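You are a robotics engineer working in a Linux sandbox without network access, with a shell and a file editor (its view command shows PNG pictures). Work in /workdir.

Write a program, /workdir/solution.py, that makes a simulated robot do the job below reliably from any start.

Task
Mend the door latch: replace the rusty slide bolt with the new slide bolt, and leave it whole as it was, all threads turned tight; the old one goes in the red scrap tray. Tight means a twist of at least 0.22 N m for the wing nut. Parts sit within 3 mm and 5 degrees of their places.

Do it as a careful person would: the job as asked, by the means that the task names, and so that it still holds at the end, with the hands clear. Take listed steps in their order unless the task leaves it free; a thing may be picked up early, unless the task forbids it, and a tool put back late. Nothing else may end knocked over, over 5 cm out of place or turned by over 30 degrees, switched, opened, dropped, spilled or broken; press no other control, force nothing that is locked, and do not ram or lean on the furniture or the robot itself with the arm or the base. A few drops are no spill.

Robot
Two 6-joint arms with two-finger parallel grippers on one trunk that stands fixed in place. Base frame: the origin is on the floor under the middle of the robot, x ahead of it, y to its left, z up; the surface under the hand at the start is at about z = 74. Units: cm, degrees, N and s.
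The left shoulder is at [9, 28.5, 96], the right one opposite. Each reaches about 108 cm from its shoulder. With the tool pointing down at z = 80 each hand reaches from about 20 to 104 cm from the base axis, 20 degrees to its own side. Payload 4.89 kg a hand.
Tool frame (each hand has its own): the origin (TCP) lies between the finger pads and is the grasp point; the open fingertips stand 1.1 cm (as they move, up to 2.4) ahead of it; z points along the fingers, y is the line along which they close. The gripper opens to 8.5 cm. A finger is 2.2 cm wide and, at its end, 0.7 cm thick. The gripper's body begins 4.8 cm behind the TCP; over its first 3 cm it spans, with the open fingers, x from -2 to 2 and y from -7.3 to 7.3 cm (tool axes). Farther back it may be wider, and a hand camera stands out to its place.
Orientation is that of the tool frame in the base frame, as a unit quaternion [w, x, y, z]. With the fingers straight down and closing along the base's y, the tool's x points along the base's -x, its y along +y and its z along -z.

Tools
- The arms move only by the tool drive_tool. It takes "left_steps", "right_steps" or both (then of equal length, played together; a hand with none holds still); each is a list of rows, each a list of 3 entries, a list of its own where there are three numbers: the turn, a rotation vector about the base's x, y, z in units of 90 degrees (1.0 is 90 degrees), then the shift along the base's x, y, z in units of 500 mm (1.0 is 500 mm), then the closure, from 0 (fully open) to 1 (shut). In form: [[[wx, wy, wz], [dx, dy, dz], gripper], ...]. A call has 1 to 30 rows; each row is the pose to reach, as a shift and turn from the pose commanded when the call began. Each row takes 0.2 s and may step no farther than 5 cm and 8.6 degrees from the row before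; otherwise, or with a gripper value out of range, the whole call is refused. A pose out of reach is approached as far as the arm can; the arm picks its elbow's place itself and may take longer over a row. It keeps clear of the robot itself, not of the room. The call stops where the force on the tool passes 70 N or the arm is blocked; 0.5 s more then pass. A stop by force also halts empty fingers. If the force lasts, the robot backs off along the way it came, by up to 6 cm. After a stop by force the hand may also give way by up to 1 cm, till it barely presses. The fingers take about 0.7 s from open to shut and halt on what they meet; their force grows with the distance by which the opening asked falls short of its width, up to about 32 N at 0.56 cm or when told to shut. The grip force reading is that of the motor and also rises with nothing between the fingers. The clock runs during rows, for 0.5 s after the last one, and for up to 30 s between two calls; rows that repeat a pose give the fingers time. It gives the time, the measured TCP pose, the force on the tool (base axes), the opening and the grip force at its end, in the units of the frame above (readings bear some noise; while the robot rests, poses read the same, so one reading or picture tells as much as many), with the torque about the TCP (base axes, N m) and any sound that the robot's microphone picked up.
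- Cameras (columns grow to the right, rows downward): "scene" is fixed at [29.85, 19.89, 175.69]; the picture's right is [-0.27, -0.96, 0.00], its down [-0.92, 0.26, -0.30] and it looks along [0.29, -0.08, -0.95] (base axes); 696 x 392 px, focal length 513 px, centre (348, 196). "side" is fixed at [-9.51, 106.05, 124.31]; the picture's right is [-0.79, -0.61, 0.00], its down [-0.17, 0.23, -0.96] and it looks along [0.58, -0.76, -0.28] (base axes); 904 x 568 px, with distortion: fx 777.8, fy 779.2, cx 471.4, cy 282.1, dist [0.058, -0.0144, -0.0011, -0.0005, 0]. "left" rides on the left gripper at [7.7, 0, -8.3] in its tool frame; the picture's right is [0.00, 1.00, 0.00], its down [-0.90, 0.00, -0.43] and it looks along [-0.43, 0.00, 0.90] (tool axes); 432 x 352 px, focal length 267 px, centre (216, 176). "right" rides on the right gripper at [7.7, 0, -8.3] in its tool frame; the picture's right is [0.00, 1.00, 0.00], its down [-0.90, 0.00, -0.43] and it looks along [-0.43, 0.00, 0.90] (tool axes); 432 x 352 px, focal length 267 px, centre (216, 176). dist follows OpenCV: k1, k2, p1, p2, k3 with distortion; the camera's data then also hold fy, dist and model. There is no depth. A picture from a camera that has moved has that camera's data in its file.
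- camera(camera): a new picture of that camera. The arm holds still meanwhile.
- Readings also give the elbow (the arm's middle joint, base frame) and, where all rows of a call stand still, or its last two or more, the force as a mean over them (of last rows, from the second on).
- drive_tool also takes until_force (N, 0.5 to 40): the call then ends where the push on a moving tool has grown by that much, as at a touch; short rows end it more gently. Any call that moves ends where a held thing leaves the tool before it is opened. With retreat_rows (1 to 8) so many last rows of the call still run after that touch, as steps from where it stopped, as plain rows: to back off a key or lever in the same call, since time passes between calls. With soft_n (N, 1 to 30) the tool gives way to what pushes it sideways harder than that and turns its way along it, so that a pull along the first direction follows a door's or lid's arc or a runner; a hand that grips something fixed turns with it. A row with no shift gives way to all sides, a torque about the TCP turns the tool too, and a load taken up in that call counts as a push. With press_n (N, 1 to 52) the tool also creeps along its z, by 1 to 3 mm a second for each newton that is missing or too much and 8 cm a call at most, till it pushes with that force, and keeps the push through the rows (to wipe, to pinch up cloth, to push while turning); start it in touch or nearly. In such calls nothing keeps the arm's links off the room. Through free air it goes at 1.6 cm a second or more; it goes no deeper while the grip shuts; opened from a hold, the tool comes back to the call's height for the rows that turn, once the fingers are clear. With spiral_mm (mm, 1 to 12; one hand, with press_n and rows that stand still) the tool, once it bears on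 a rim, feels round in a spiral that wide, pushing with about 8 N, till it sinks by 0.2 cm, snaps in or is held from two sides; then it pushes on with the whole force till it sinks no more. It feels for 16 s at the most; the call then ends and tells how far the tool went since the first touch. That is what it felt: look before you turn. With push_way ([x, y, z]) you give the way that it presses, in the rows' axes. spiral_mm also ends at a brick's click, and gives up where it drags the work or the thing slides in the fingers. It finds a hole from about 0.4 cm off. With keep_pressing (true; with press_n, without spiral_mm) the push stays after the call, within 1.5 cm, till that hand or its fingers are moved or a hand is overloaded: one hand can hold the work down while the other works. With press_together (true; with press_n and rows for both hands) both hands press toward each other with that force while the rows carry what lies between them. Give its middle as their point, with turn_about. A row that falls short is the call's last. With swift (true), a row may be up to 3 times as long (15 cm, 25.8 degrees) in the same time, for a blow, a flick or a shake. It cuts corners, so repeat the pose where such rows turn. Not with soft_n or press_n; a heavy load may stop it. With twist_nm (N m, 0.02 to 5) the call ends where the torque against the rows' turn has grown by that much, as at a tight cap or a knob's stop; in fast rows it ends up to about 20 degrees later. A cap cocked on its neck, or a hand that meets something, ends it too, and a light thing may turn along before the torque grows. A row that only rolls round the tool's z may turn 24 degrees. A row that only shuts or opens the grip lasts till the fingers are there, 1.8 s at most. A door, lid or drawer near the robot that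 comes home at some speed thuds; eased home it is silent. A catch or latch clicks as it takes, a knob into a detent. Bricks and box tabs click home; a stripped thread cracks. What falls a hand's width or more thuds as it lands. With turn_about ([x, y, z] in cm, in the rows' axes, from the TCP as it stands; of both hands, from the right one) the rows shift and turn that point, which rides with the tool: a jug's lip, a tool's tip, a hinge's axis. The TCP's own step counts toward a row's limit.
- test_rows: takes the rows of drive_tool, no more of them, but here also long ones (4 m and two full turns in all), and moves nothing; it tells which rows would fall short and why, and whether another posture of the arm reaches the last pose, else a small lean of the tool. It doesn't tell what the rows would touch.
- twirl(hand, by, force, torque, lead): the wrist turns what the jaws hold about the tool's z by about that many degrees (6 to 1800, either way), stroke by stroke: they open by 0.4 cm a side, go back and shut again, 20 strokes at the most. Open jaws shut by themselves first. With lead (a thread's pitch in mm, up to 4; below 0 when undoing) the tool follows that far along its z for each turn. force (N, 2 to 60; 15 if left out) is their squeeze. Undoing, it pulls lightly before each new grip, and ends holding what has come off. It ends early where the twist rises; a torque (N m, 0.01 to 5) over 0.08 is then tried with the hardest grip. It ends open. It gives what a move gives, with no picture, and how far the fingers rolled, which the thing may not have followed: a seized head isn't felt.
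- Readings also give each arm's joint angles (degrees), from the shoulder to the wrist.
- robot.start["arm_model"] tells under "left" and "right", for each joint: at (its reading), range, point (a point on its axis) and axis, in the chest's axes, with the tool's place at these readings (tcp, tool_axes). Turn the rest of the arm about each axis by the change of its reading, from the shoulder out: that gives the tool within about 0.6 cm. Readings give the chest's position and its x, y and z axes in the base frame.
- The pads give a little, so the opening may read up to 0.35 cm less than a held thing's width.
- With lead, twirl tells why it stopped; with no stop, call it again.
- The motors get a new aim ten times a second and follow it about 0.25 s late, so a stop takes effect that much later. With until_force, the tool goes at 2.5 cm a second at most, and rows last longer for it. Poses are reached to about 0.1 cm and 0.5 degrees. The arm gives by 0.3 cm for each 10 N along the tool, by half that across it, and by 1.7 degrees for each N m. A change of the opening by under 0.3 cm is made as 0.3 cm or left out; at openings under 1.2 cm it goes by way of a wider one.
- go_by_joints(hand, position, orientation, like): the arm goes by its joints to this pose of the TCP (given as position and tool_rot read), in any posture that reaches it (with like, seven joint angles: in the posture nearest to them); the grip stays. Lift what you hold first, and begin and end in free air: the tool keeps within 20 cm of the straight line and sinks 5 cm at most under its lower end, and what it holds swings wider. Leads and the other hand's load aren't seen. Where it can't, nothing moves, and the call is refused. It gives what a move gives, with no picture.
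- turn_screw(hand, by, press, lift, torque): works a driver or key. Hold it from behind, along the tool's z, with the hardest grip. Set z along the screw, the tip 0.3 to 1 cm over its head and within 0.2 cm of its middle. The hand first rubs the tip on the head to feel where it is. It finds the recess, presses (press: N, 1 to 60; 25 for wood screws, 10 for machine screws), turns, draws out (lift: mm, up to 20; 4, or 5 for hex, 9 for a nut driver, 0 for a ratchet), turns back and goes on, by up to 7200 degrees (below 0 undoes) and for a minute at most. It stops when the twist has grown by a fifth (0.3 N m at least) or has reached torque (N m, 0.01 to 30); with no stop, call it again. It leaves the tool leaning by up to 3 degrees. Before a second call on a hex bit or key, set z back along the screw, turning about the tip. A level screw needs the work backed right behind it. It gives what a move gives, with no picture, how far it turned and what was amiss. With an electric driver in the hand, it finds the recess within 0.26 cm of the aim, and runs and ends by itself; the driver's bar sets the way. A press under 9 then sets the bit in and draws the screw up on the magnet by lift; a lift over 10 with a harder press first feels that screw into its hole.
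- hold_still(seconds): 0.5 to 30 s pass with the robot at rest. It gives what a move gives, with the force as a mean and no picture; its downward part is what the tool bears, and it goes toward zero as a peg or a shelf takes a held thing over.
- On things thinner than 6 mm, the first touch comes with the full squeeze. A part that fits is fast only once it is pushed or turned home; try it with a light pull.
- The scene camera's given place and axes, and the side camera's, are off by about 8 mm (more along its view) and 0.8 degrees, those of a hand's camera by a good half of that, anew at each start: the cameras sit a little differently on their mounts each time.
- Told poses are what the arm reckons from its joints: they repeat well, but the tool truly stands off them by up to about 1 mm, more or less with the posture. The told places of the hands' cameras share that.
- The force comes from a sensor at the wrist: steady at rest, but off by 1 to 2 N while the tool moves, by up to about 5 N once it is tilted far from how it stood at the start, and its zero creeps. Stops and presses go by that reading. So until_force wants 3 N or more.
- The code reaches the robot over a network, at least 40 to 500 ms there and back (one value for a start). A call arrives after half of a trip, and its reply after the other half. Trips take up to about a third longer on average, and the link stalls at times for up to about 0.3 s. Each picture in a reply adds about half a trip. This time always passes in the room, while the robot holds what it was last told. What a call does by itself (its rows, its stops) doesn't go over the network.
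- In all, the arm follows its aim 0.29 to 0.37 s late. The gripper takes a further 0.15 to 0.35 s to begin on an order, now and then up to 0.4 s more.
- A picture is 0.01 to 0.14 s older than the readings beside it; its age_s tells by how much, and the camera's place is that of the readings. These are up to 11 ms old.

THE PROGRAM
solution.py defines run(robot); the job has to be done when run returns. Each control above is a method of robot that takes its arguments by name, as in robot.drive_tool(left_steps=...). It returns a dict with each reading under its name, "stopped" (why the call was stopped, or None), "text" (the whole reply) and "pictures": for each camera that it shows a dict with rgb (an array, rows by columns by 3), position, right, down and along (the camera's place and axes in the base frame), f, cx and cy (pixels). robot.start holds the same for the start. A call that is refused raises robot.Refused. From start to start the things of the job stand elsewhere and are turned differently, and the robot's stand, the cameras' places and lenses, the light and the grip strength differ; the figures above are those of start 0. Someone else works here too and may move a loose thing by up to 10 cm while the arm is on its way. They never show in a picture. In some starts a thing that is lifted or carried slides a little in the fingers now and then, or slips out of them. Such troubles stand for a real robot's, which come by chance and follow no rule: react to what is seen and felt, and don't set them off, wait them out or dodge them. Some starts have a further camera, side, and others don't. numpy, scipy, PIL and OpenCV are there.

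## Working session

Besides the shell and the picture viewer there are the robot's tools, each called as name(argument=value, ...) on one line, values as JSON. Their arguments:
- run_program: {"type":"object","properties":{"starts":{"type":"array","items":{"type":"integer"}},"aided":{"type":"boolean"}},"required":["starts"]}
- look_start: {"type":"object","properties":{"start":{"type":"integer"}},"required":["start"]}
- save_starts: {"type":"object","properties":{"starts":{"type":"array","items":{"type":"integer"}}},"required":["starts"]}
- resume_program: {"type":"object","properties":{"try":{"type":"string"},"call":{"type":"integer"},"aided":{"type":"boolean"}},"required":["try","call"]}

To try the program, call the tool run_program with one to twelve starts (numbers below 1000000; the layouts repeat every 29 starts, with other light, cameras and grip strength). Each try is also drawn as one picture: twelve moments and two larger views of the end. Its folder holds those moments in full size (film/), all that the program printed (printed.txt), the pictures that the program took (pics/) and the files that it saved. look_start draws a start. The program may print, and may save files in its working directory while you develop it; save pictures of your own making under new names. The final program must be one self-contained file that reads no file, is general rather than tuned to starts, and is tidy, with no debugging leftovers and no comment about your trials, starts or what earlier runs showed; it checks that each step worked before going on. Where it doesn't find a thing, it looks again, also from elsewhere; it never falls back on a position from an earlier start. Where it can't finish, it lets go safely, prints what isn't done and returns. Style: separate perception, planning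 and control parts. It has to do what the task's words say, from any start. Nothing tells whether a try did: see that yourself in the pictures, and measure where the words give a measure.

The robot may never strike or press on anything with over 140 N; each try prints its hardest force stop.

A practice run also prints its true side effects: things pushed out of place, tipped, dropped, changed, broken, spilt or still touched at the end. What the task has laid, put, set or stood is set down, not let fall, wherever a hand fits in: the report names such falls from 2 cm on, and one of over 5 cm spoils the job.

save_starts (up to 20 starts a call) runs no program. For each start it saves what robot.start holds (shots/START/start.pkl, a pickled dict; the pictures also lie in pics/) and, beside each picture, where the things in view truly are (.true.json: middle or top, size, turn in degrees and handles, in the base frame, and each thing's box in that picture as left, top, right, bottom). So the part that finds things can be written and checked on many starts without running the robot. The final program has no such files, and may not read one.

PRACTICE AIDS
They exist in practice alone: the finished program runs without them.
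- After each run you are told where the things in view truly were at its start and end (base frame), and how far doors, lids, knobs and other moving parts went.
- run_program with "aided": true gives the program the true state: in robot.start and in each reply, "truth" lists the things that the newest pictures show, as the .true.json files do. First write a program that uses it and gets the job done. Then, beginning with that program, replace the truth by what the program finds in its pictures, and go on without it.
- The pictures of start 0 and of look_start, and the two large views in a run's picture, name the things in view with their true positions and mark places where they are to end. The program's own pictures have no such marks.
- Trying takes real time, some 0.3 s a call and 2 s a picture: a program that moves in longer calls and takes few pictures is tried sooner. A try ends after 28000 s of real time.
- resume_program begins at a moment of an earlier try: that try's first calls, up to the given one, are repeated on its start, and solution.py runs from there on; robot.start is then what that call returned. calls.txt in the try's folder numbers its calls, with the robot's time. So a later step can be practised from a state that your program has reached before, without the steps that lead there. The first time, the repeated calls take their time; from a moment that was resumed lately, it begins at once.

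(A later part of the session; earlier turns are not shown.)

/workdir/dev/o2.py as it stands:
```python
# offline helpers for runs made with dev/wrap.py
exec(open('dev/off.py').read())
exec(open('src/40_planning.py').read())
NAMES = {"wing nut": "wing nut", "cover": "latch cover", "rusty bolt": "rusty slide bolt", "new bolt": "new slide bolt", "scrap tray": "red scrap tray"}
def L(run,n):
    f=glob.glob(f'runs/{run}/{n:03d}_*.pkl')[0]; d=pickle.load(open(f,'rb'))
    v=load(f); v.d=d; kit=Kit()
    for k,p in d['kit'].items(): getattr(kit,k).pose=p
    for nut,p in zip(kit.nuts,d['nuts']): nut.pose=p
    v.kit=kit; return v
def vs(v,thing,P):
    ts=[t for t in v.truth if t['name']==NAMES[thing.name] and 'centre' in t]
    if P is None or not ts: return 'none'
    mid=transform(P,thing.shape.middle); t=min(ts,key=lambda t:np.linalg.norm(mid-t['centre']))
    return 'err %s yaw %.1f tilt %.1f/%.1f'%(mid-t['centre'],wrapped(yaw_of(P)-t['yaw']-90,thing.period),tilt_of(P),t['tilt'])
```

```bash
cd /workdir; ls; ls src dev; wc -l src/*; cat /tmp/t6.py; cat dev/mk.sh; cat dev/inject.py; cat dev/wrap.py
```

```text
dev
pics
runs
shots
solution.py
src
start0
v
dev:
aided1.py
crop.py
dims.json
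ed.py
inject.py
lib0.py
lib1.py
mfit.py
mfit2.py
mfit3.py
mfit4.py
mk.sh
mont.py
mounts.pkl
mounts_full.pkl
o2.py
off.py
pk.py
sm.py
summ.py
tl.py
wrap.py

src:
00_head.py
10_geometry.py
20_models.py
30_perception.py
40_planning.py
50_control.py
60_job.py
   12 src/00_head.py
  189 src/10_geometry.py
  204 src/20_models.py
  383 src/30_perception.py
  241 src/40_planning.py
  106 src/50_control.py
  504 src/60_job.py
 1639 total
exec(open('dev/o2.py').read())
import os
def desc(th,w):
    g,o,h=w
    return 'w%.1f/%.1f drawback %.0f pick tilt %.0f yaw %.0f | put tilt %.0f left %.0f'%(g.width,g.opening,g.drawback,tilt_of(h[1]),yaw_of(h[1]),tilt_of(h[0]),tilt_of(o))
if __name__=='__main__':
  for d in sorted(glob.glob('runs/016_start*')):
    run=os.path.basename(d); fs=sorted(glob.glob(d+'/*confirm*.pkl')); n=int(os.path.basename(fs[-1])[:3])
    vw=[L(run,n-1),L(run,n)]; k=vw[1].kit
    th=min(k.nuts,key=lambda t:np.linalg.norm((t.pose-vw[1].hand)[:2,3]))
    t=time.time(); P=recognise(vw,th,k,vw[1].hand[:2,3],None); t1=time.time()-t
    th.pose=P; t=time.time()
    w=next(transfers(Spot(k,th,(-14,-14))),None)
    print(run,show(P),'sup %.2f col %.2f'%(support(vw,th,P,k.besides(th)),colour_share(vw,th,P)),vs(vw[1],th,P)[:25],w and desc(th,w),'%.1f %.1f'%(t1,time.time()-t))
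#!/bin/bash
cd /workdir
cat src/*.py > solution.py
if [ "$1" != final ]; then cat dev/wrap.py "$@" >> solution.py; fi
python3 -m py_compile solution.py && wc -l solution.py; rm -rf __pycache__
awk 'length>100{print FILENAME": "FNR}' src/*.py


# ---- practice only: let the held thing go once in each transfer, to exercise the recovery ----
_INJ = dict(rng=None, done=set(), names=globals().get("_ONLY"))
_carry = Job.carry
def _dropping_carry(self, place, grasp, offset):
    arm, thing = self.hands.arm, place.thing
    if _INJ["rng"] is None: _INJ["rng"] = np.random.default_rng(int(abs(self.hands.robot.start["left_position"][0]) * 1000))
    rng, key = _INJ["rng"], (id(thing), _INJ["goal"])
    if key in _INJ["done"] or (_INJ["names"] and thing.name not in _INJ["names"]): return _carry(self, place, grasp, offset)
    _INJ["done"].add(key)
    goal = place.anchor.pose @ offset @ inverse(self.held)
    path = carrying_path(place, self.held, grasp.width, arm.aim, goal)
    k = int(rng.integers(1, len(path) + 1))
    arm.feel(path[0], 14, 0.5); arm.move(*path[:k])
    arm.feel(raised(arm.aim, -(0.7 if thing.name == "wing nut" else 1.8)), 3, 0.4)
    _log("INJECT", thing.name, k, len(path), _sh(arm.hand @ self.held))
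    arm.set_opening(min(grasp.width + 3, 8)); arm.move(raised(arm.aim, 3)); arm.set_opening(SHUT)
    self.expect_in_hand(thing, grasp)
Job.carry = _dropping_carry
_bring = Job.bring
def _noting_bring(self, place):
    _INJ["goal"] = type(place).__name__
    return _bring(self, place)
Job.bring = _noting_bring


# ======================= practice wrapper (not part of the final program) ===================
import pickle as _pk, time as _tm, traceback as _tb
np.set_printoptions(precision=2, suppress=True, linewidth=200)
_LOG = open("log.txt", "w")
_S = dict(n=0, calls=0, truth={}, job=None, clock=0.0, drops=0)
def _log(*a):
    print("[%d %.0f]" % (_S["calls"], _S["clock"]), *a, file=_LOG, flush=True)
def _sh(P):
    return "None" if P is None else "(%.2f %.2f %.2f y%.1f t%.1f)" % (*P[:3, 3], yaw_of(P), tilt_of(P))
_NAMES = {"wing nut": "wing nut", "cover": "latch cover", "rusty bolt": "rusty slide bolt", "new bolt": "new slide bolt", "scrap tray": "red scrap tray"}
def _vs(thing):
    out = ""
    best = None
    for t in _S["truth"].get(_NAMES.get(thing.name), []):
        if thing.pose is None: break
        d = thing.middle - t["centre"]
        if best is None or np.linalg.norm(d) < np.linalg.norm(best[0]): best = d, t
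    if best: out = " err %s yaw %.1f truetilt %.1f" % (best[0], wrapped(yaw_of(thing.pose) - best[1]["yaw"] - 90, 180), best[1]["tilt"])
    return out
class _Proxy:
    def __init__(self, robot):
        self._r = robot; self.Refused = robot.Refused; self.start = robot.start; self._last = robot.start
    def _note(self, r):
        _S["calls"] += 1
        if "clock" in r: _S["clock"] = r["clock"]
        if r.get("truth"):
            new = {}
            for t in r["truth"]:
                if "centre" in t: new.setdefault(t["name"], []).append(t)
            _S["truth"] = new
    def camera(self, camera):
        r = self._r.camera(camera=camera); self._note(r); _S["n"] += 1
        job = _S["job"]; kit = job.kit
        st = {k: v for k, v in self._last.items() if k not in ("pictures", "truth", "arm_model")}
        d = dict(pictures=r["pictures"], truth=r.get("truth"), state=st,
                 kit={k: getattr(kit, k).pose for k in ("board", "cover", "old_bolt", "new_bolt", "tray", "leaflet")}, nuts=[n.pose for n in kit.nuts],
                 mount=job.hands.arms[camera].mount.error.copy() if camera != "scene" else None, told=job.hands.arms[camera].mount.told if camera != "scene" else None, reply={k: v for k, v in r.items() if k not in ("pictures", "truth")}, held=getattr(job, "held", None))
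        who = [f.name for f in _tb.extract_stack()[-6:-1] if f.name not in ("look", "look_from", "<listcomp>", "wrapper")][-1]
        name = "%03d_%s_%s.pkl" % (_S["n"], who, camera[0])
        _pk.dump(d, open(name, "wb")); _log("   pic", name)
        return r
    def test_rows(self, **kw):
        r = self._r.test_rows(**kw); _S["calls"] += 1
        if "every row is in reach" not in r["text"]: _log("   test:", r["text"][:200].replace("\n", " "))
        return r
    def __getattr__(self, name):
        def call(**kw):
            try: r = getattr(self._r, name)(**kw)
            except self.Refused as e:
                _log("REFUSED", name, e, kw); raise
            self._note(r); self._last = r
            side = "left" if "left_steps" in kw or kw.get("hand") == "left" else "right"
            rows = kw.get(side + "_steps", [])
            w, x, y, z = r[side + "_tool_rot"]; H = pose(*r[side + "_position"]); H[:3, :3] = Rotation.from_quat([x, y, z, w]).as_matrix() @ np.diag([-1, 1, -1])
            extra = " | ".join(l for l in r["text"].split("\n") if not l.startswith(("left_", "right_", "chest", "clock", "left joints", "right joints", "stopped in", "truth")))
            who = [f.name for f in _tb.extract_stack()[-5:-1] if f.name not in ("drive", "wrapper")]
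            _log("    ", side[0], "<".join(who[::-1][:2]), len(rows), {k: v for k, v in kw.items() if not k.endswith("steps")} or "", _sh(H), "w%.2f" % r[side + "_width"],
                 "F", np.array(r[side + "_ft_force"]), "M", np.array(r[side + "_moment"]), (r["stopped"] or "")[:60], extra[:200])
            return r
        return call
def _trace(owner, name, after=None, before=None):
    f = owner[name] if isinstance(owner, dict) else getattr(owner, name)
    def wrapper(*a, **k):
        if before: before(*a, **k)
        t = _tm.process_time()
        try: r = f(*a, **k)
        except Exception as e:
            _log(name, "raised", repr(e)); raise
        if after: _log(name, after(r, *a, **k), "cpu %.1f" % (_tm.process_time() - t))
        return r
    if isinstance(owner, dict): owner[name] = wrapper
    else: setattr(owner, name, wrapper)
_G = globals()
_trace(_G, "best_fit", lambda r, v, th, st, *a, **k: "  %s n%d %.2f %s" % (th.name, len(st), r[0], _sh(r[1])))
_trace(_G, "recognise", lambda r, v, th, *a, **k: "%s %s" % (th.name, _sh(r)))
_trace(_G, "pose_in_hand", lambda r, v, th, ex: "%s %.2f %s expected %s%s" % (th.name, r[0], _sh(r[1]), _sh(ex), _vs(type("T", (), dict(name=th.name, pose=r[1], middle=transform(r[1], th.shape.middle)))) if r[1] is not None else ""))
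_trace(_G, "leaflet_pose", lambda r, *a: _sh(r))
_trace(Finder, "hints", lambda r, s, th, *a: "%s %s" % (th.name, [_sh(p) for p in r]))
_trace(Finder, "measure_latch", lambda r, s, g: "%s %s" % (r, {k: _sh(v) for k, v in s.hands.latch_for.items()}))
_trace(Finder, "locate", lambda r, s, th, *a: "%s %s%s" % (th.name, _sh(th.pose), _vs(th)))
_trace(Job, "plan", lambda r, s, place, *a, **k: "%s %s -> %s" % (type(place).__name__, place.thing.name, r and (r[0].side, _sh(r[1].hand), r[1].width, _sh(r[2]))))
_trace(Job, "pick", lambda r, s, th, g: "%s held %s%s" % (th.name, _sh(s.held), _vs(th)))
_trace(Job, "put", lambda r, s, place, *a: "%s %s %s" % (place.thing.name, r, _sh(place.thing.pose)))
_trace(Job, "bring", lambda r, s, place: "=== %s %s done" % (place.thing.name, type(place).__name__))
for _n in ("undo", "start", "do_up", "tighten", "on_thread"):
    if hasattr(Wrench, _n): _trace(Wrench, _n, lambda r, s, *a: "%s h%.2f" % (r, s.height))
_init = Job.__init__
def _job_init(self, robot):
    _S["job"] = self; _init(self, robot)
Job.__init__ = _job_init
_run = run
def run(robot):
    try: _run(_Proxy(robot))
    except Exception:
        _log(_tb.format_exc()); print(_tb.format_exc()[-900:])
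    print("calls", _S["calls"], "clock", _S["clock"], "pics", _S["n"])
```

```bash
cd /workdir; cat src/00_head.py src/10_geometry.py src/20_models.py
```

```text
"""Mend the door latch: swap the rusty slide bolt for the new one.

Parts of this file: geometry, models, perception, planning, control, the job.
Units are cm, degrees, N and N m; poses are 4 x 4 matrices in the base frame.
"""
import functools
import itertools

import cv2
import numpy as np
from scipy.spatial.transform import Rotation


# ---------------------------------------------------------------------------
# Geometry
# ---------------------------------------------------------------------------

def pose(x=0.0, y=0.0, z=0.0, yaw=0.0, pitch=0.0, roll=0.0):
    """A pose that is turned about z, then its own y, then its own x."""
    result = np.eye(4)
    result[:3, :3] = Rotation.from_euler("ZYX", [yaw, pitch, roll], degrees=True).as_matrix()
    result[:3, 3] = x, y, z
    return result


def inverse(frame):
    result = np.eye(4)
    result[:3, :3] = frame[:3, :3].T
    result[:3, 3] = -frame[:3, :3].T @ frame[:3, 3]
    return result


def transform(frame, points):
    return np.asarray(points, float) @ frame[:3, :3].T + frame[:3, 3]


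def nudged(frame, shift=(0, 0, 0), turn=(0, 0, 0)):
    """The frame, shifted and turned (rotation vector, radians) along the base's axes."""
    result = frame.copy()
    result[:3, :3] = Rotation.from_rotvec(turn).as_matrix() @ frame[:3, :3]
    result[:3, 3] += shift
    return result


def raised(frame, height):
    return nudged(frame, (0, 0, height))


def yaw_of(frame):
    """The turn about the vertical that is left when the frame's tilt is taken out."""
    return np.degrees(np.arctan2(frame[1, 0] - frame[0, 1], frame[0, 0] + frame[1, 1]))


def tilt_of(frame):
    return np.degrees(np.arccos(np.clip(frame[2, 2], -1, 1)))


def levelled(frame, z):
    return pose(frame[0, 3], frame[1, 3], z, yaw_of(frame))


def wrapped(angle, period=360.0):
    return (angle + period / 2) % period - period / 2


def distance(a, b):
    return np.linalg.norm(a[:3, 3] - b[:3, 3])


def angle_between(a, b):
    return np.degrees(Rotation.from_matrix(a[:3, :3].T @ b[:3, :3]).magnitude())


def between(a, b, share):
    """A pose on the way from a to b.  The yaw never passes through 180 degrees."""
    def parts(frame):
        yaw = yaw_of(frame)
        tilt = Rotation.from_matrix((pose(yaw=-yaw) @ frame)[:3, :3]).as_rotvec()
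        return np.array([*frame[:3, 3], yaw, *tilt])

    mixed = (1 - share) * parts(a) + share * parts(b)
    return pose(*mixed[:4]) @ nudged(np.eye(4), turn=mixed[4:])


def spread(corners, stride, turn=8.0):
    """Poses from the first corner (left out) to the last, at most a stride and a turn apart."""
    poses = []
    for a, b in zip(corners, corners[1:]):
        angle = abs(yaw_of(b) - yaw_of(a))
        angle += angle_between(pose(yaw=-yaw_of(a)) @ a, pose(yaw=-yaw_of(b)) @ b)
        count = int(np.ceil(max(distance(a, b) / stride, angle / turn) - 1e-6))
        poses += [between(a, b, (k + 1) / count) for k in range(count)]
    return poses or [corners[-1]]


def rectangle(x0, x1, y0, y1):
    return np.array([(x0, y0), (x1, y0), (x1, y1), (x0, y1)], float)


def circle(x, y, radius, corners=16):
    """A polygon whose sides touch the circle at their middles."""
    angles = (np.arange(corners) + 0.5) * 2 * np.pi / corners
    return np.c_[np.cos(angles), np.sin(angles)] * radius / np.cos(np.pi / corners) + (x, y)


def ring(outline, level, axis=2):
    """A flat outline, set at a level along one axis."""
    return np.insert(np.asarray(outline, float), axis, level, axis=1)


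class Solid:
    """A convex body between two rings of corners.

    Its edges are rows of (start, end, normal of one face, normal of the other face).
    """

    def __init__(self, first, second):
        self.rings = first, second
        self.corners = np.vstack([first, second])
        middle = self.corners.mean(0)
        count = len(first)

        def plane(a, b, c):
            normal = np.cross(b - a, c - a)
            normal *= np.sign(normal @ (a - middle)) / np.linalg.norm(normal)
            return np.append(normal, normal @ a)

        caps = [plane(r[0], r[count // 3], r[2 * count // 3]) for r in (first, second)]
        sides = [plane(first[i - 1], first[i], second[i]) for i in range(count)]
        self.planes = np.array(caps + sides)
        self.edges = []
        for i, side in enumerate(sides):
            self.edges += [(first[i - 1], first[i], caps[0][:3], side[:3]),
                           (second[i - 1], second[i], caps[1][:3], side[:3]),
                           (first[i], second[i], side[:3], sides[(i + 1) % count][:3])]


def prism(outline, low, high, axis=2):
    return Solid(ring(outline, low, axis), ring(outline, high, axis))


def box(x0, x1, y0, y1, z0, z1):
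    return prism(rectangle(x0, x1, y0, y1), z0, z1)


def mark(outline, level, axis=2, facing=1):
    """The edges of a hole or a patch of colour on a flat face."""
    corners, normal = ring(outline, level, axis), np.eye(3)[axis] * facing
    return [(corners[i - 1], corners[i], normal, normal) for i in range(len(corners))]


class Shape:
    """A rigid thing made of convex solids, with points spread along its edges."""

    def __init__(self, solids, marks=(), spacing=0.4):
        self.solids = solids
        self.corners = np.vstack([solid.corners for solid in solids])
        self.middle = (self.corners.min(0) + self.corners.max(0)) / 2
        self.radius = np.linalg.norm(self.corners - self.middle, axis=1).max()
        self.planes = np.vstack([solid.planes for solid in solids])
        self.first_planes = np.cumsum([0] + [len(solid.planes) for solid in solids[:-1]])
        rows = []
        for start, end, one, other in [e for solid in solids for e in solid.edges] + list(marks):
            length = np.linalg.norm(end - start)
            count = max(1, round(length / spacing))
            rounded = 0.75 < one @ other < 0.9999
            for share in (np.arange(count) + 0.5) / count:
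                rows.append([*(start + share * (end - start)), *(end - start) / length,
                             *one, *other, rounded, min(1, length / count / spacing)])
        rows = np.array(rows)
        self.points, self.tangents = rows[:, 0:3], rows[:, 3:6]
        self.one, self.other = rows[:, 6:9], rows[:, 9:12]
        self.rounded, self.weights = rows[:, 12] > 0, rows[:, 13]

    def surface(self):
        """Points all over the shape's edges and the end faces of its solids."""
        patches = [self.points, self.corners]
        for corners in (corners for solid in self.solids for corners in solid.rings):
            middle = corners.mean(0)
            for a, b in zip(corners, np.roll(corners, 1, axis=0)):
                rim = np.linspace(a, b, int(np.linalg.norm(b - a) / 0.4) + 2)
                count = int(np.linalg.norm(a - middle) / 0.4) + 2
                patches.append(np.linspace(rim, np.tile(middle, (len(rim), 1)), count))
        return np.vstack([patch.reshape(-1, 3) for patch in patches])

    def facing(self, eye):
        """Which edge points show from the eye; a rounded side shows only as an outline."""
        sight = eye - self.points
        one, other = (sight * self.one).sum(1) > 0, (sight * self.other).sum(1) > 0
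        return np.where(self.rounded, one ^ other, one | other)

    def hides(self, eye, points, margin=-0.02):
        """Which points lie behind or in this shape, grown by the margin."""
        room = self.planes[:, 3] + margin - self.planes[:, :3] @ eye
        pace = (points - eye) @ self.planes[:, :3].T
        reached = room / np.where(np.abs(pace) < 1e-9, 1e-9, pace)
        enters = np.maximum.reduceat(np.where(pace <= -1e-9, reached, 0), self.first_planes, 1)
        leaves = np.minimum.reduceat(np.where(pace > -1e-9, reached, 1), self.first_planes, 1)
        return (enters < np.minimum(leaves, 1)).any(1)


# ---------------------------------------------------------------------------
# Models: what the things and the gripper look like
#
# Each thing's origin is in the middle of its underside.  As assembled, x runs
# from stud to stud and y along the bolt, from its nose to its tab.
# ---------------------------------------------------------------------------

TABLE = 74.0
STUD_OFFSET = 4.4
STUD_TOP = 5.03
BOLT_SEAT = 2.6
COVER_SEAT = 3.42
NUT_SEAT = 3.72
THREAD_START = 4.5
THREAD_PITCH = 0.125
CYLINDER_Y = -3.8
LUG_Y = 1.25
BOLT_Y = 0.75
TRAY_HALF_SIZE = (12.85, 7.35)
TRAY_FLOOR = 0.4
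TRAY_RIM = 3.0
PAD_HALF = 1.1


def board_parts():
    solids = [box(-8.98, 8.98, -14.28, 14.28, 0, 1.84), box(-8.49, 8.49, -13.99, 13.99, 1.84, 2.3),
              box(-6.2, 6.2, -6.2, 6.2, 2.3, BOLT_SEAT)]
    marks = []
    for side in (-1, 1):
        solids += [box(side * 6.84, side * 8.06, -13.99, 13.99, 2.3, 2.75),
                   box(side * 1.7, side * 2.39, -5.48, 5.48, BOLT_SEAT, 3.37),
                   box(side * 1.94, side * 3.96, -12.74, -9.84, 2.3, 4.6),
                   prism(circle(side * STUD_OFFSET, 0, 0.86, 12), BOLT_SEAT, COVER_SEAT),
                   prism(circle(side * STUD_OFFSET, 0, 0.33, 10), COVER_SEAT, STUD_TOP)]
        for end in (-1, 1):
            marks += mark(circle(side * 5.8, end * 13.12, 0.36, 8), 2.32)
    return solids, marks


def cover_parts(z=0.0):
    face, top = z + 0.3, z + 2.72
    solids = [box(-6.01, 6.01, -6.01, 6.01, z, face),
              prism(circle(0, CYLINDER_Y, 1.58, 20), face, top)]
    marks = mark(circle(0, CYLINDER_Y, 1.2), top) + mark(rectangle(-0.35, 0.35, -1.07, 5.05), face)
    for side in (-1, 1):
        marks += mark(circle(side * STUD_OFFSET, 0, 0.49, 10), face)
    return solids, marks


def shut_latch_shape():
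    (board, screws), (cover, holes) = board_parts(), cover_parts(COVER_SEAT)
    return Shape(board + cover, screws + holes, spacing=0.6)


def bolt_shape():
    half_bar = [(1.0, -9.73), (1.58, -8.58), (1.58, 9.73)]
    half_lug = [(1.48, 0.64), (1.48, 3.08), (1.36, 3.54), (1.02, 3.88), (0.56, 4.0)]
    bar = half_bar + [(-x, y) for x, y in half_bar[::-1]]
    lug = np.array(half_lug + [(-y, z) for y, z in half_lug[::-1]]) + (LUG_Y, 0)
    solids = [prism(bar, 0, 0.64), box(-1.58, 1.58, 9.08, 9.73, 0.64, 3.45),
              prism(lug, -0.2, 0.2, 0)]
    hole = circle(LUG_Y, 2.72, 0.56, 8)
    return Shape(solids, mark(hole, 0.2, 0, 1) + mark(hole, -0.2, 0, -1))


def nut_shape():
    wing = np.array([(0.6, 0.17), (1.1, 0.17), (2.04, 1.2), (2.02, 1.75), (1.86, 2.12),
                     (1.21, 2.08), (0.63, 1.07)])
    solids = [prism(circle(0, 0, 0.835), 0, 1.07)]
    solids += [prism(wing * (side, 1), -0.16, 0.16, 0) for side in (-1, 1)]
    bore = circle(0, 0, 0.4, 10)
    return Shape(solids, mark(bore, 1.07) + mark(bore, 0, 2, -1), spacing=0.25)


def tray_shape():
    (x, y), wall = TRAY_HALF_SIZE, 0.35
    solids = [box(-x, x, -y, y, 0, TRAY_FLOOR)]
    for side in (-1, 1):
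        solids += [box(-x, x, side * (y - wall), side * y, TRAY_FLOOR, TRAY_RIM),
                   box(side * (x - wall), side * x, wall - y, y - wall, TRAY_FLOOR, TRAY_RIM)]
    return Shape(solids, spacing=1.0)


def leaflet_shape():
    """The instruction sheet, which leans back behind the latch.  Its origin is at its foot."""
    face = np.array([(0, -21, 0), (0, 21, 0), (13.4, 21, 26.5), (13.4, -21, 26.5)], float)
    return Shape([Solid(face, face + (0.3, 0, 0))], spacing=1.0)


def fingertip_level(opening):
    return -np.interp(opening, [1.7, 3.0, 4.2, 6.5, 8.5], [2.36, 2.30, 2.16, 1.75, 1.05])


@functools.lru_cache(maxsize=None)
def gripper_shape(opening, camera=False):
    """The gripper in the hand's frame: z up along the fingers, y the way they close."""
    tip, inner = fingertip_level(opening), opening / 2
    solids = [box(-2.0, 2.0, -4.5, 4.5, 4.8, 9.0)]
    for side in (-1, 1):
        backing = np.array([(0.7, 0.4), (1.25, 0.4), (2.6, 3.8), (0.7, 3.8)]) + (inner, tip)
        link = np.array([(0.1, 3.9), (0.9, 2.7), (2.2, 3.7), (4.0, 6.3), (4.0, 7.5 - tip),
                         (0.1, 7.5 - tip)]) + (inner, tip)
        solids += [box(-PAD_HALF, PAD_HALF, side * inner, side * (inner + 0.75), tip, tip + 3.9),
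                   prism(backing * (side, 1), -0.8, 0.8, 0), prism(link * (side, 1), -1.4, 1.4, 0)]
    if camera:
        solids.append(box(-10.5, -2.0, -2.5, 2.5, 7.0, 12.0))
    return Shape(solids, spacing=0.6)


class Grasp:
    """A way to hold a thing: the hand's pose in the thing's frame, and the width it grips."""

    def __init__(self, hand, pinch, width, drawback=0.0, play=1.5):
        self.hand, self.pinch, self.drawback = hand, np.array(pinch, float), drawback
        self.width, self.opening = width, max(width, 1.0) + play


def upright_grasps(pinch, width, yaws, leans, drawback_across=0.0):
    return [Grasp(pose(*pinch, yaw, lean) @ pose(z=1.2 + PAD_HALF * np.tan(np.radians(abs(lean)))),
                  pinch, width, abs(lean) + drawback_across * abs(np.sin(np.radians(yaw))))
            for yaw in yaws for lean in both_ways(*leans)]


def patch(xs, ys, z):
    return np.array([(x, y, z) for x in xs for y in ys], float)


def both_ways(*angles):
    return [0, *angles, *(-angle for angle in angles)]


class Thing:
    """A thing of the job, and where it is.

    `period` is the turn after which it looks the same, and `leans` are the ways in which
    it may lie after a fall.  Where none of its `grasps` fits, it can be gripped between
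    the two points of one of its `pinches`.  `misses` are hand poses that failed to grip it.
    """

    def __init__(self, name, shape, colour, coloured_points,
                 grasps=(), leans=(), pinches=(), period=360):
        self.name, self.shape, self.period = name, shape, period
        self.colour, self.coloured_points = colour, coloured_points
        self.grasps, self.leans, self.pinches = list(grasps), list(leans), np.array(pinches, float)
        self.pose, self.misses = None, []

    @property
    def middle(self):
        return transform(self.pose, self.shape.middle)


def bolt(name, colour):
    leans = [pose(roll=roll) @ pose(pitch=pitch)
             for roll in both_ways(7, 14, 21, 35) for pitch in both_ways(15, 30, 55, 90)]
    pinches = [((-1.58, y, 0.3), (1.58, y, 0.3)) for y in (-1.7, 4.2)]
    pinches += [((0, -1.7, 0), (0, -1.7, 0.64)), ((-0.2, LUG_Y, 3.0), (0.2, LUG_Y, 3.0))]
    return Thing(name, bolt_shape(), colour, patch((-0.9, 0.9), (-8, -6, -4, -2, 4.5, 6.5), 0.64),
                 upright_grasps((0, LUG_Y, 2.9), 0.4, (90, -90), (10, 20, 30)), leans, pinches)


def cover():
    leans = [pose(pitch=pitch, roll=roll)
             for pitch, roll in itertools.product(both_ways(12, 24, 36), repeat=2)]
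    grasps = upright_grasps((0, CYLINDER_Y, 1.7), 3.2, range(0, 360, 30), (15, 30), 20)
    return Thing("cover", Shape(*cover_parts()), "brass", ring(circle(0, CYLINDER_Y, 0.8, 8), 2.72),
                 grasps, leans)


def wing_nut():
    brass = np.vstack([patch((-0.6, 0.6), (0,), 1.07), patch((0,), (-1.4, 1.4), 1.4)])
    leans = [pose(pitch=pitch) @ pose(yaw=spin)
             for pitch in both_ways(30, 60, 90, 122, 160)[1:] for spin in both_ways(20, 50) + [90]]
    pinches = [((0, -2.03, 1.5), (0, 2.03, 1.5)), ((-0.83, 0, 0.7), (0.83, 0, 0.7))]
    pinches += [((-0.16, y, 1.6), (0.16, y, 1.6)) for y in (-1.6, 1.6)]
    return Thing("wing nut", nut_shape(), "brass", brass,
                 upright_grasps((0, 0, 1.52), 1.67, (90, -90), (20,)), leans, pinches, period=180)


class Kit:
    """All things of the job."""

    def __init__(self):
        paint = patch((-6, -4.5, 4.5, 6), (-8, 7.5, 10, 12.5), 2.3)
        self.shut_latch = Thing("latch", shut_latch_shape(), "yellow", paint)
        self.board = Thing("latch", Shape(*board_parts(), spacing=0.6), "yellow", paint)
        self.cover, self.nuts = cover(), [wing_nut(), wing_nut()]
        self.old_bolt, self.new_bolt = bolt("rusty bolt", "rust"), bolt("new bolt", "grey")
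        self.tray = Thing("scrap tray", tray_shape(), "red",
                          patch((-11, -4, 4, 11), (-5.5, 5.5), TRAY_FLOOR), period=180)
        self.leaflet = Thing("leaflet", leaflet_shape(), "cream",
                             patch((0.5,), np.linspace(-20, 20, 12), 1.0))

    def besides(self, thing=None):
        """The other things whose places are known."""
        things = [self.board, self.cover, self.old_bolt, self.new_bolt, self.tray, self.leaflet,
                  *self.nuts]
        return [other for other in things if other is not thing and other.pose is not None]

    def levels_for(self, thing, point):
        """The heights at which a thing can lie flat there: on the ground, or in its seat."""
        in_tray = thing is not self.tray and self.tray.pose is not None and np.all(
            np.abs(transform(inverse(self.tray.pose), point)[:2]) < TRAY_HALF_SIZE)
        return TABLE + np.array([TRAY_FLOOR * in_tray, BOLT_SEAT, COVER_SEAT, NUT_SEAT])
```

```bash
cd /workdir; cat src/30_perception.py
```

```text
# ---------------------------------------------------------------------------
# Perception: from pictures to poses
# ---------------------------------------------------------------------------

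DIRECTIONS = 12

# Hue range (degrees) and saturation range of each colour, after white balance.
COLOURS = {"yellow": (43, 62, 0.4, 1), "brass": (26, 44, 0.4, 1), "rust": (3, 24, 0.3, 0.75),
           "red": (-15, 8, 0.4, 1), "cream": (15, 70, 0.08, 1), "grey": (-180, 180, 0, 0.25)}

# How far a fit may move a thing along (cm) and about (degrees) x, y and z.
FREE = (2, 2, 2, 20, 20, 20)
FLAT = (2, 2, 1e-4, 1e-4, 1e-4, 20)
SLIGHT = (0.2, 0.2, 1e-4, 1e-4, 1e-4, 0.5)
MOUNT_PLAY = (0.5, 0.5, 0.7, 0.7, 0.7, 0.7)

# Shares of a thing's edges that must show: to correct its pose, to take it as found,
# and to try no other pose.
LIKELY = 0.42
FOUND = 0.5
SURE = 0.68


def camera_pose(picture):
    frame = pose(*picture["position"])
    axes = np.column_stack([picture["right"], picture["down"], picture["along"]])
    frame[:3, :3] = Rotation.from_matrix(axes).as_matrix()
    return frame


class Mount:
    """How a camera sits on its hand: as the robot tells it, and how far it is off that."""

    def __init__(self, told):
        self.told, self.error = told, np.eye(4)


class View:
    """One picture, with the camera's place and the picture's edges and colours."""

    def __init__(self, picture, mount=None, hand=np.eye(4), opening=None):
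        self.rgb = np.asarray(picture["rgb"])[..., :3].astype(np.float32)
        self.mount, self.hand = mount or Mount(camera_pose(picture)), hand
        self.focal, self.centre = picture["f"], np.array([picture["cx"], picture["cy"]]) - 0.5

        smooth = cv2.GaussianBlur(np.log(self.rgb + 30), (0, 0), 0.5)
        gx, gy = cv2.Scharr(smooth, -1, 1, 0) / 32, cv2.Scharr(smooth, -1, 0, 1) / 32
        products = np.dstack([(gx * gx).mean(2), (gx * gy).mean(2), (gy * gy).mean(2)])
        self.tensor = cv2.GaussianBlur(products, (0, 0), 0.6)
        self.noise = max(np.sqrt(np.median(products[..., 0] + products[..., 2])), 0.003)

        self.free = np.zeros(self.rgb.shape[:2], np.uint8)
        self.free[3:-3, 3:-3] = 1
        if opening is not None:
            for solid in gripper_shape(round(opening, 1)).solids:
                cv2.fillConvexPoly(self.free, self.outline(transform(hand, solid.corners)), 0)
            self.free = cv2.erode(self.free, np.ones((5, 5), np.uint8))

    @property
    def frame(self):
        return self.hand @ self.mount.told @ self.mount.error

    def project(self, points):
        local = transform(inverse(self.frame), points)
        return local[..., :2] / np.maximum(local[..., 2:], 0.1) * self.focal + self.centre

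    def outline(self, points):
        return cv2.convexHull(np.rint(self.project(points)).astype(np.int32))

    def blank_out(self, thing):
        """Ignore the part of the picture that a thing covers, if its place is known."""
        if thing.pose is not None:
            points = transform(thing.pose, thing.shape.points)
            points = points[transform(inverse(self.frame), points)[:, 2] > 2]
            if len(points):
                outline = self.outline(points)
                cv2.fillConvexPoly(self.free, outline, 0)
                cv2.polylines(self.free, [outline], True, 0, self.free.shape[1] // 30)
        return self

    def cells(self, pixels):
        """Row and column indices; pixels beyond the picture fall on its masked border."""
        height, width = self.free.shape
        index = np.rint(np.clip(pixels, 0, (width - 1, height - 1))).astype(int)
        return index[..., 1], index[..., 0]

    def tinted(self, colour):
        """A map that is 1 where the picture has that colour."""
        rgb = cv2.GaussianBlur(self.rgb, (0, 0), 0.8) + 1
        brightest = rgb.max(2)
        neutral = (rgb.min(2) > 0.75 * brightest) & (brightest > 60) & (brightest < 240)
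        if neutral.sum() > 500:
            rgb /= np.median(rgb[neutral] / brightest[neutral][:, None], axis=0)
        hue, saturation, _ = cv2.split(cv2.cvtColor(rgb, cv2.COLOR_RGB2HSV))
        hue = wrapped(hue)
        low, high, pale, full = COLOURS[colour]
        inside = (hue >= low) & (hue <= high) & (saturation >= pale) & (saturation <= full)
        return inside.astype(np.uint8) * self.free

    def quality(self, strength):
        return strength ** 2 / (strength ** 2 + (3 * self.noise) ** 2)

    def seen_edges(self, thing, place, others):
        """Edge points of a thing at that place that show: points, pixels, normals, weights."""
        shape, eye = thing.shape, self.frame[:3, 3]
        index = np.flatnonzero(shape.facing(transform(inverse(place), eye)))
        points = transform(place, shape.points[index])
        shown = self.free[self.cells(self.project(points))] > 0
        middle = transform(place, shape.middle)
        blockers = [(shape, place)] + [
            (other.shape, other.pose) for other in others
            if np.linalg.norm(other.middle - middle) < other.shape.radius + shape.radius + 4]
        for blocker, at in blockers:
            local = inverse(at)
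            shown[shown] = ~blocker.hides(transform(local, eye), transform(local, points[shown]))
        index, points = index[shown], points[shown]
        pixels = self.project(points)
        along = self.project(points + 0.01 * shape.tangents[index] @ place[:3, :3].T) - pixels
        length = np.linalg.norm(along, axis=1) + 1e-9
        scale = 0.01 * self.focal / np.linalg.norm(points - eye, axis=1)
        weights = shape.weights[index] * np.minimum(length / scale, 1)
        return points, pixels, along[:, ::-1] * (1, -1) / length[:, None], weights

    def nearest_edges(self, pixels, normals, reach):
        """For each pixel: the offset of the likeliest edge along its normal, and its quality."""
        if not len(pixels):
            return np.zeros(0), np.zeros(0)
        steps = np.arange(-reach - 0.5, reach + 0.51, 0.5)
        spots = (pixels[:, None] + steps[:, None] * normals[:, None]).astype(np.float32)
        xx, xy, yy = cv2.split(cv2.remap(self.tensor, spots, None, cv2.INTER_CUBIC))
        nx, ny = normals[:, :1], normals[:, 1:]
        energy = np.maximum(xx * nx * nx + 2 * xy * nx * ny + yy * ny * ny, 0)
        across = np.sqrt(energy)
        strength = np.maximum(across - np.sqrt(np.maximum(xx + yy - energy, 0)), 0)[:, 1:-1]
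        before, at, after = across[:, :-2], across[:, 1:-1], across[:, 2:]
        quality = self.quality(strength) * ((at >= before) & (at > after))
        merit = quality * strength ** 0.3 * np.exp(-0.5 * (steps[1:-1] / (0.6 * reach)) ** 2)
        best = np.arange(len(pixels)), merit.argmax(1)
        bend = np.minimum(before[best] - 2 * at[best] + after[best], -1e-9)
        fine = np.clip(0.25 * (before[best] - after[best]) / bend, -0.25, 0.25)
        return steps[1:-1][best[1]] + fine, quality[best]

    def direction_maps(self, spread, others):
        """Edge evidence for each direction in the picture, without the edges of known things."""
        xx, xy, yy = cv2.split(self.tensor)
        strength = np.sqrt(np.hypot(xx - yy, 2 * xy))
        strength = np.maximum(strength - cv2.GaussianBlur(strength, (0, 0), 4), 0)
        quality = self.quality(1.5 * strength) * self.free
        normal = np.degrees(np.arctan2(2 * xy, xx - yy)) / 2
        explained = np.zeros((DIRECTIONS, *quality.shape), np.uint8)
        for other in others:
            rest = [thing for thing in others if thing is not other]
            _, pixels, normals, _ = self.seen_edges(other, other.pose, rest)
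            for pixel, (nx, ny) in zip(pixels, normals):
                ends = np.rint([pixel - (-5 * ny, 5 * nx), pixel + (-5 * ny, 5 * nx)]).astype(int)
                for turn in (-1, 0, 1):
                    layer = explained[(direction_of(-ny, nx) + turn) % DIRECTIONS]
                    cv2.line(layer, *map(tuple, ends.tolist()), 1, 4)
        kernel = cv2.getStructuringElement(cv2.MORPH_ELLIPSE, (2 * spread + 1,) * 2)
        maps = []
        for k in range(DIRECTIONS):
            off = wrapped(normal + 90 - k * 180 / DIRECTIONS, 180)
            evidence = quality * np.exp(-(off / 20) ** 2) * (1 - 0.8 * explained[k])
            maps.append(cv2.dilate(evidence.astype(np.float32), kernel))
        return np.maximum(maps - 0.7 * np.mean(maps, axis=0), 0)


def direction_of(dx, dy):
    return np.rint(np.arctan2(dy, dx) * DIRECTIONS / np.pi).astype(int) % DIRECTIONS


def twist_pose(twist):
    return nudged(np.eye(4), twist[:3], twist[3:])


def fit(views, thing, start, others, play, reaches=(8, 5, 3, 2, 2), axes=None, mount=None):
    """Move a thing from a rough pose till its edges lie on those in the views.

    The play is along the given axes, else the base's.  With a mount, that is
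    corrected as well.  Returns the thing's pose.
    """
    spreads = np.array([play, MOUNT_PLAY if mount else (1e-6,) * 6], float)
    spreads[:, 3:] = np.radians(spreads[:, 3:])
    prior = 1 / spreads.ravel() ** 2
    pivot = inverse(start) if axes is None else inverse(start) @ axes
    pivot[:3, 3] = thing.shape.middle
    place, state = start, np.zeros(12)
    if mount:
        state[6:] = *mount.error[:3, 3], *Rotation.from_matrix(mount.error[:3, :3]).as_rotvec()
    for reach in reaches:
        rows, offsets, weights = [], [], []
        for view in views:
            points, pixels, normals, weight = view.seen_edges(thing, place, others)
            offset, quality = view.nearest_edges(pixels, normals, reach)
            local = transform(inverse(view.frame), points)
            depth = local[:, 2:]
            slope = np.c_[normals, -(normals * local[:, :2] / depth).sum(1)] * view.focal / depth
            to_thing = inverse(place @ pivot)
            own_slope = slope @ (to_thing @ view.frame)[:3, :3].T
            rows.append(np.c_[own_slope, np.cross(transform(to_thing, points), own_slope),
                              -slope, -np.cross(local, slope)])
            offsets.append(offset)
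            weights.append(weight * quality)
        rows, offsets, weights = np.vstack(rows), np.hstack(offsets), np.hstack(weights)
        step = np.zeros(12)
        for _ in range(5):
            trust = 0.25 * weights / (1 + ((offsets - rows @ step) / max(0.7, reach / 3)) ** 2)
            step = np.linalg.solve(rows.T @ (rows * trust[:, None]) + np.diag(prior),
                                   rows.T @ (trust * offsets) - prior * state)
        state += step
        place = place @ pivot @ twist_pose(step[:6]) @ inverse(pivot)
        if mount:
            mount.error = twist_pose(state[6:])
    return place


def support(views, thing, place, others=()):
    """The share of a thing's edges that the views show where that pose puts them."""
    found = expected = 0.0
    for view in views:
        _, pixels, normals, weights = view.seen_edges(thing, place, others)
        offsets, quality = view.nearest_edges(pixels, normals, 2)
        found += weights @ (quality * np.exp(-(offsets / 1.6) ** 2))
        expected += max(weights.sum(), 0.12 * thing.shape.weights.sum())
    return found / expected


def colour_share(views, thing, place):
    """The share of a thing's coloured points that have their colour in the views."""
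    hits = shown = 0
    for view in views:
        cells = view.cells(view.project(transform(place, thing.coloured_points)))
        hits += view.tinted(thing.colour)[cells].sum()
        shown += view.free[cells].sum()
    return hits / max(shown, 1)


def evidence_volume(views, thing, others, grid, levels):
    """Edge evidence for each level heading, and colour evidence last, at each level and cell."""
    cell = grid[1, 0, 0] - grid[0, 0, 0]
    total = np.zeros((DIRECTIONS + 1, len(levels), *grid.shape[:2]), np.float32)
    count = np.zeros(total.shape[1:], np.float32)
    for view in views:
        middle = grid + (0, 0, np.mean(levels))
        range_ = view.frame[2, 3] - np.mean(levels)
        maps = view.direction_maps(max(1, round(0.7 * cell * view.focal / range_)), others)
        tint = cv2.blur(view.tinted(thing.colour).astype(np.float32), (3, 3))
        pixels, directions = view.project(middle), []
        for angle in np.arange(DIRECTIONS) * np.pi / DIRECTIONS:
            along = view.project(middle + (0.1 * np.cos(angle), 0.1 * np.sin(angle), 0)) - pixels
            directions.append(direction_of(along[..., 0], along[..., 1]))
        for k, level in enumerate(levels):
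            rows, columns = view.cells(view.project(grid + (0, 0, level)))
            free = view.free[rows, columns]
            total[:-1, k] += maps[np.array(directions), rows, columns] * free
            total[-1, k] += tint[rows, columns]
            count[k] += free
    return np.rint(total * 100 / np.maximum(count, 1)).astype(np.uint16)


def search(views, thing, others, centre, radius, turns, heights, cell, keep=8):
    """Rough poses of a thing near a place, best first.

    Each of the turns is tried with the thing's lowest point at each of the
    heights (a range: lowest, highest), all over a square round the centre.
    """
    shape, rise = thing.shape, 0.5
    half, rim = int(radius / cell), int(shape.radius / cell) + 2
    axis = np.arange(-half - rim, half + rim + 1) * cell
    grid = np.stack(np.meshgrid(axis + centre[0], axis + centre[1], [0.0], indexing="ij"), -1)
    turned = [transform(turn, shape.corners - shape.middle)[:, 2] for turn in turns]
    layers = int((heights[1] - heights[0]) / rise) + 1
    levels = heights[0] + rise * np.arange(layers + int(max(map(np.ptp, turned)) / rise) + 1)
    volume = evidence_volume(views, thing, others, grid[:, :, 0], levels)

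    above = np.array([0.0, 0.0, 200.0])
    index = np.flatnonzero(shape.facing(above) & (np.abs(shape.tangents[:, 2]) < 0.5)
                           & ~shape.hides(above, shape.points))
    index = index[np.searchsorted(np.cumsum(shape.weights[index]),
                                  np.linspace(0, shape.weights[index].sum(), 72, False))]
    tinted = np.resize(thing.coloured_points, (24, 3))
    points = np.vstack([shape.points[index], tinted]) - shape.middle

    size, found = 2 * half + 1, []
    for turn, corner_heights in zip(turns, turned):
        offsets = transform(turn, points) - (0, 0, corner_heights.min())
        tangents = transform(turn, shape.tangents[index])
        channels = [*direction_of(tangents[:, 0], tangents[:, 1]), *[DIRECTIONS] * len(tinted)]
        cells = np.rint(offsets / (cell, cell, rise)).astype(int) + (rim, rim, 0)
        score = np.zeros((layers, size, size), np.uint16)
        for channel, (i, j, k) in zip(channels, cells.tolist()):
            score += volume[channel, k:k + layers, i:i + size, j:j + size]
        for _ in range(2):
            k, i, j = np.unravel_index(score.argmax(), score.shape)
            middle = *grid[i + rim, j + rim, 0, :2], levels[k] - corner_heights.min()
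            found.append((int(score[k, i, j]), pose(*middle) @ turn @ pose(*-shape.middle)))
            score[:, max(i - rim, 0):i + rim, max(j - rim, 0):j + rim] = 0

    best = []
    for _, place in sorted(found, key=lambda entry: -entry[0]):
        if all(distance(place, other) > 1 or angle_between(place, other) > 12 for other in best):
            best.append(place)
            if len(best) == keep:
                break
    return best


def turns_of(thing, leans=(np.eye(4),)):
    step = 5 if thing.shape.radius > 5 else 15
    return [pose(yaw=yaw) @ lean for lean in leans for yaw in range(0, thing.period, step)]


def possible(thing, place, others):
    """Whether a thing can be there: not sunk into the table, and not where its twin is."""
    middle = transform(place, thing.shape.middle)
    twins = [other for other in others if other.shape.radius == thing.shape.radius]
    return (transform(place, thing.shape.corners)[:, 2].min() > TABLE - 0.8
            and all(np.linalg.norm(twin.middle - middle) > 1 for twin in twins))


def best_fit(views, thing, starts, others, *how):
    """The support and the pose of the best fit from any of the starts."""
    places = [fit(views, thing, start, others, *how) for start in starts]
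    return max([(support(views, thing, place, others), place) for place in places
                if possible(thing, place, others)], key=lambda entry: entry[0], default=(0.0, None))


def recognise(views, thing, kit, centre, expected=None):
    """A thing's pose from views of the ground round a centre, or None.

    It is sought where it is expected, then upright nearby, then as after a fall.
    """
    cell, others = 0.2 if thing.shape.radius < 5 else 0.35, kit.besides(thing)

    def candidates():
        yield [] if expected is None else [expected]
        yield search(views, thing, others, centre, 12, turns_of(thing), (TABLE, TABLE + 6), cell)
        if thing.leans:
            yield search(views, thing, others, centre, 9, turns_of(thing, thing.leans),
                         (TABLE, TABLE + 4), 1.5 * cell, keep=12)

    score, place = 0.0, None
    for starts in candidates():
        score, place = max((score, place), best_fit(views, thing, starts, others, FREE),
                           key=lambda entry: entry[0])
        if score > SURE:
            break
    if score < FOUND:
        return None
    levels = kit.levels_for(thing, place[:3, 3])
    level = levels[np.abs(levels - place[2, 3]).argmin()]
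    if tilt_of(place) < 8 and abs(level - place[2, 3]) < (0.6 if level == levels[0] else 0.25):
        flat = fit(views, thing, levelled(place, level), others, FLAT, (5, 3, 2, 2))
        if support(views, thing, flat, others) > score - (0.12 if level == levels[0] else 0.05):
            return flat
    return place


def leaflet_pose(views, kit):
    """The pose of the leaflet behind the latch, or None if the views don't show it."""
    turns, centre = [pose(yaw=yaw) for yaw in range(-18, 19, 3)], kit.board.pose[:2, 3] + (22, 0)
    starts = search(views, kit.leaflet, [kit.board], centre, 16, turns, (TABLE,) * 2, 0.6)
    score, place = best_fit(views, kit.leaflet, starts, [], FLAT, (14, 10, 7, 5, 3, 2))
    return place if score > FOUND else None


def pose_in_hand(view, thing, expected):
    """The support and the pose of a held thing, which may have slid or turned in the fingers."""
    pivot = view.hand @ pose(z=-1.2)

    def attempt(play, *choices):
        starts = [pivot @ pose(x, 0, -slide, yaw, pitch) @ inverse(pivot) @ expected
                  for x, slide, yaw, pitch in itertools.product(*choices)]
        return best_fit([view], thing, starts, (), play, (7, 4, 3, 2, 2), view.hand)

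    slides = 0.4 * np.arange(6)
    slid = attempt((0.05, 0.1, 0.6, 1e-4, 1e-4, 5), [0], slides, both_ways(3, 12, 22), [0])
    turned = attempt((0.1, 0.1, 0.6, 2, 10, 5), [0], slides[::2], [0], [0])
    if max(slid[0], turned[0]) < 0.55:
        turned = attempt((0.3, 0.1, 1, 2, 10, 10), both_ways(0.5, 1), slides[::2],
                         both_ways(12), both_ways(8, 20))
    return turned if turned[0] > slid[0] + 0.08 else slid
```

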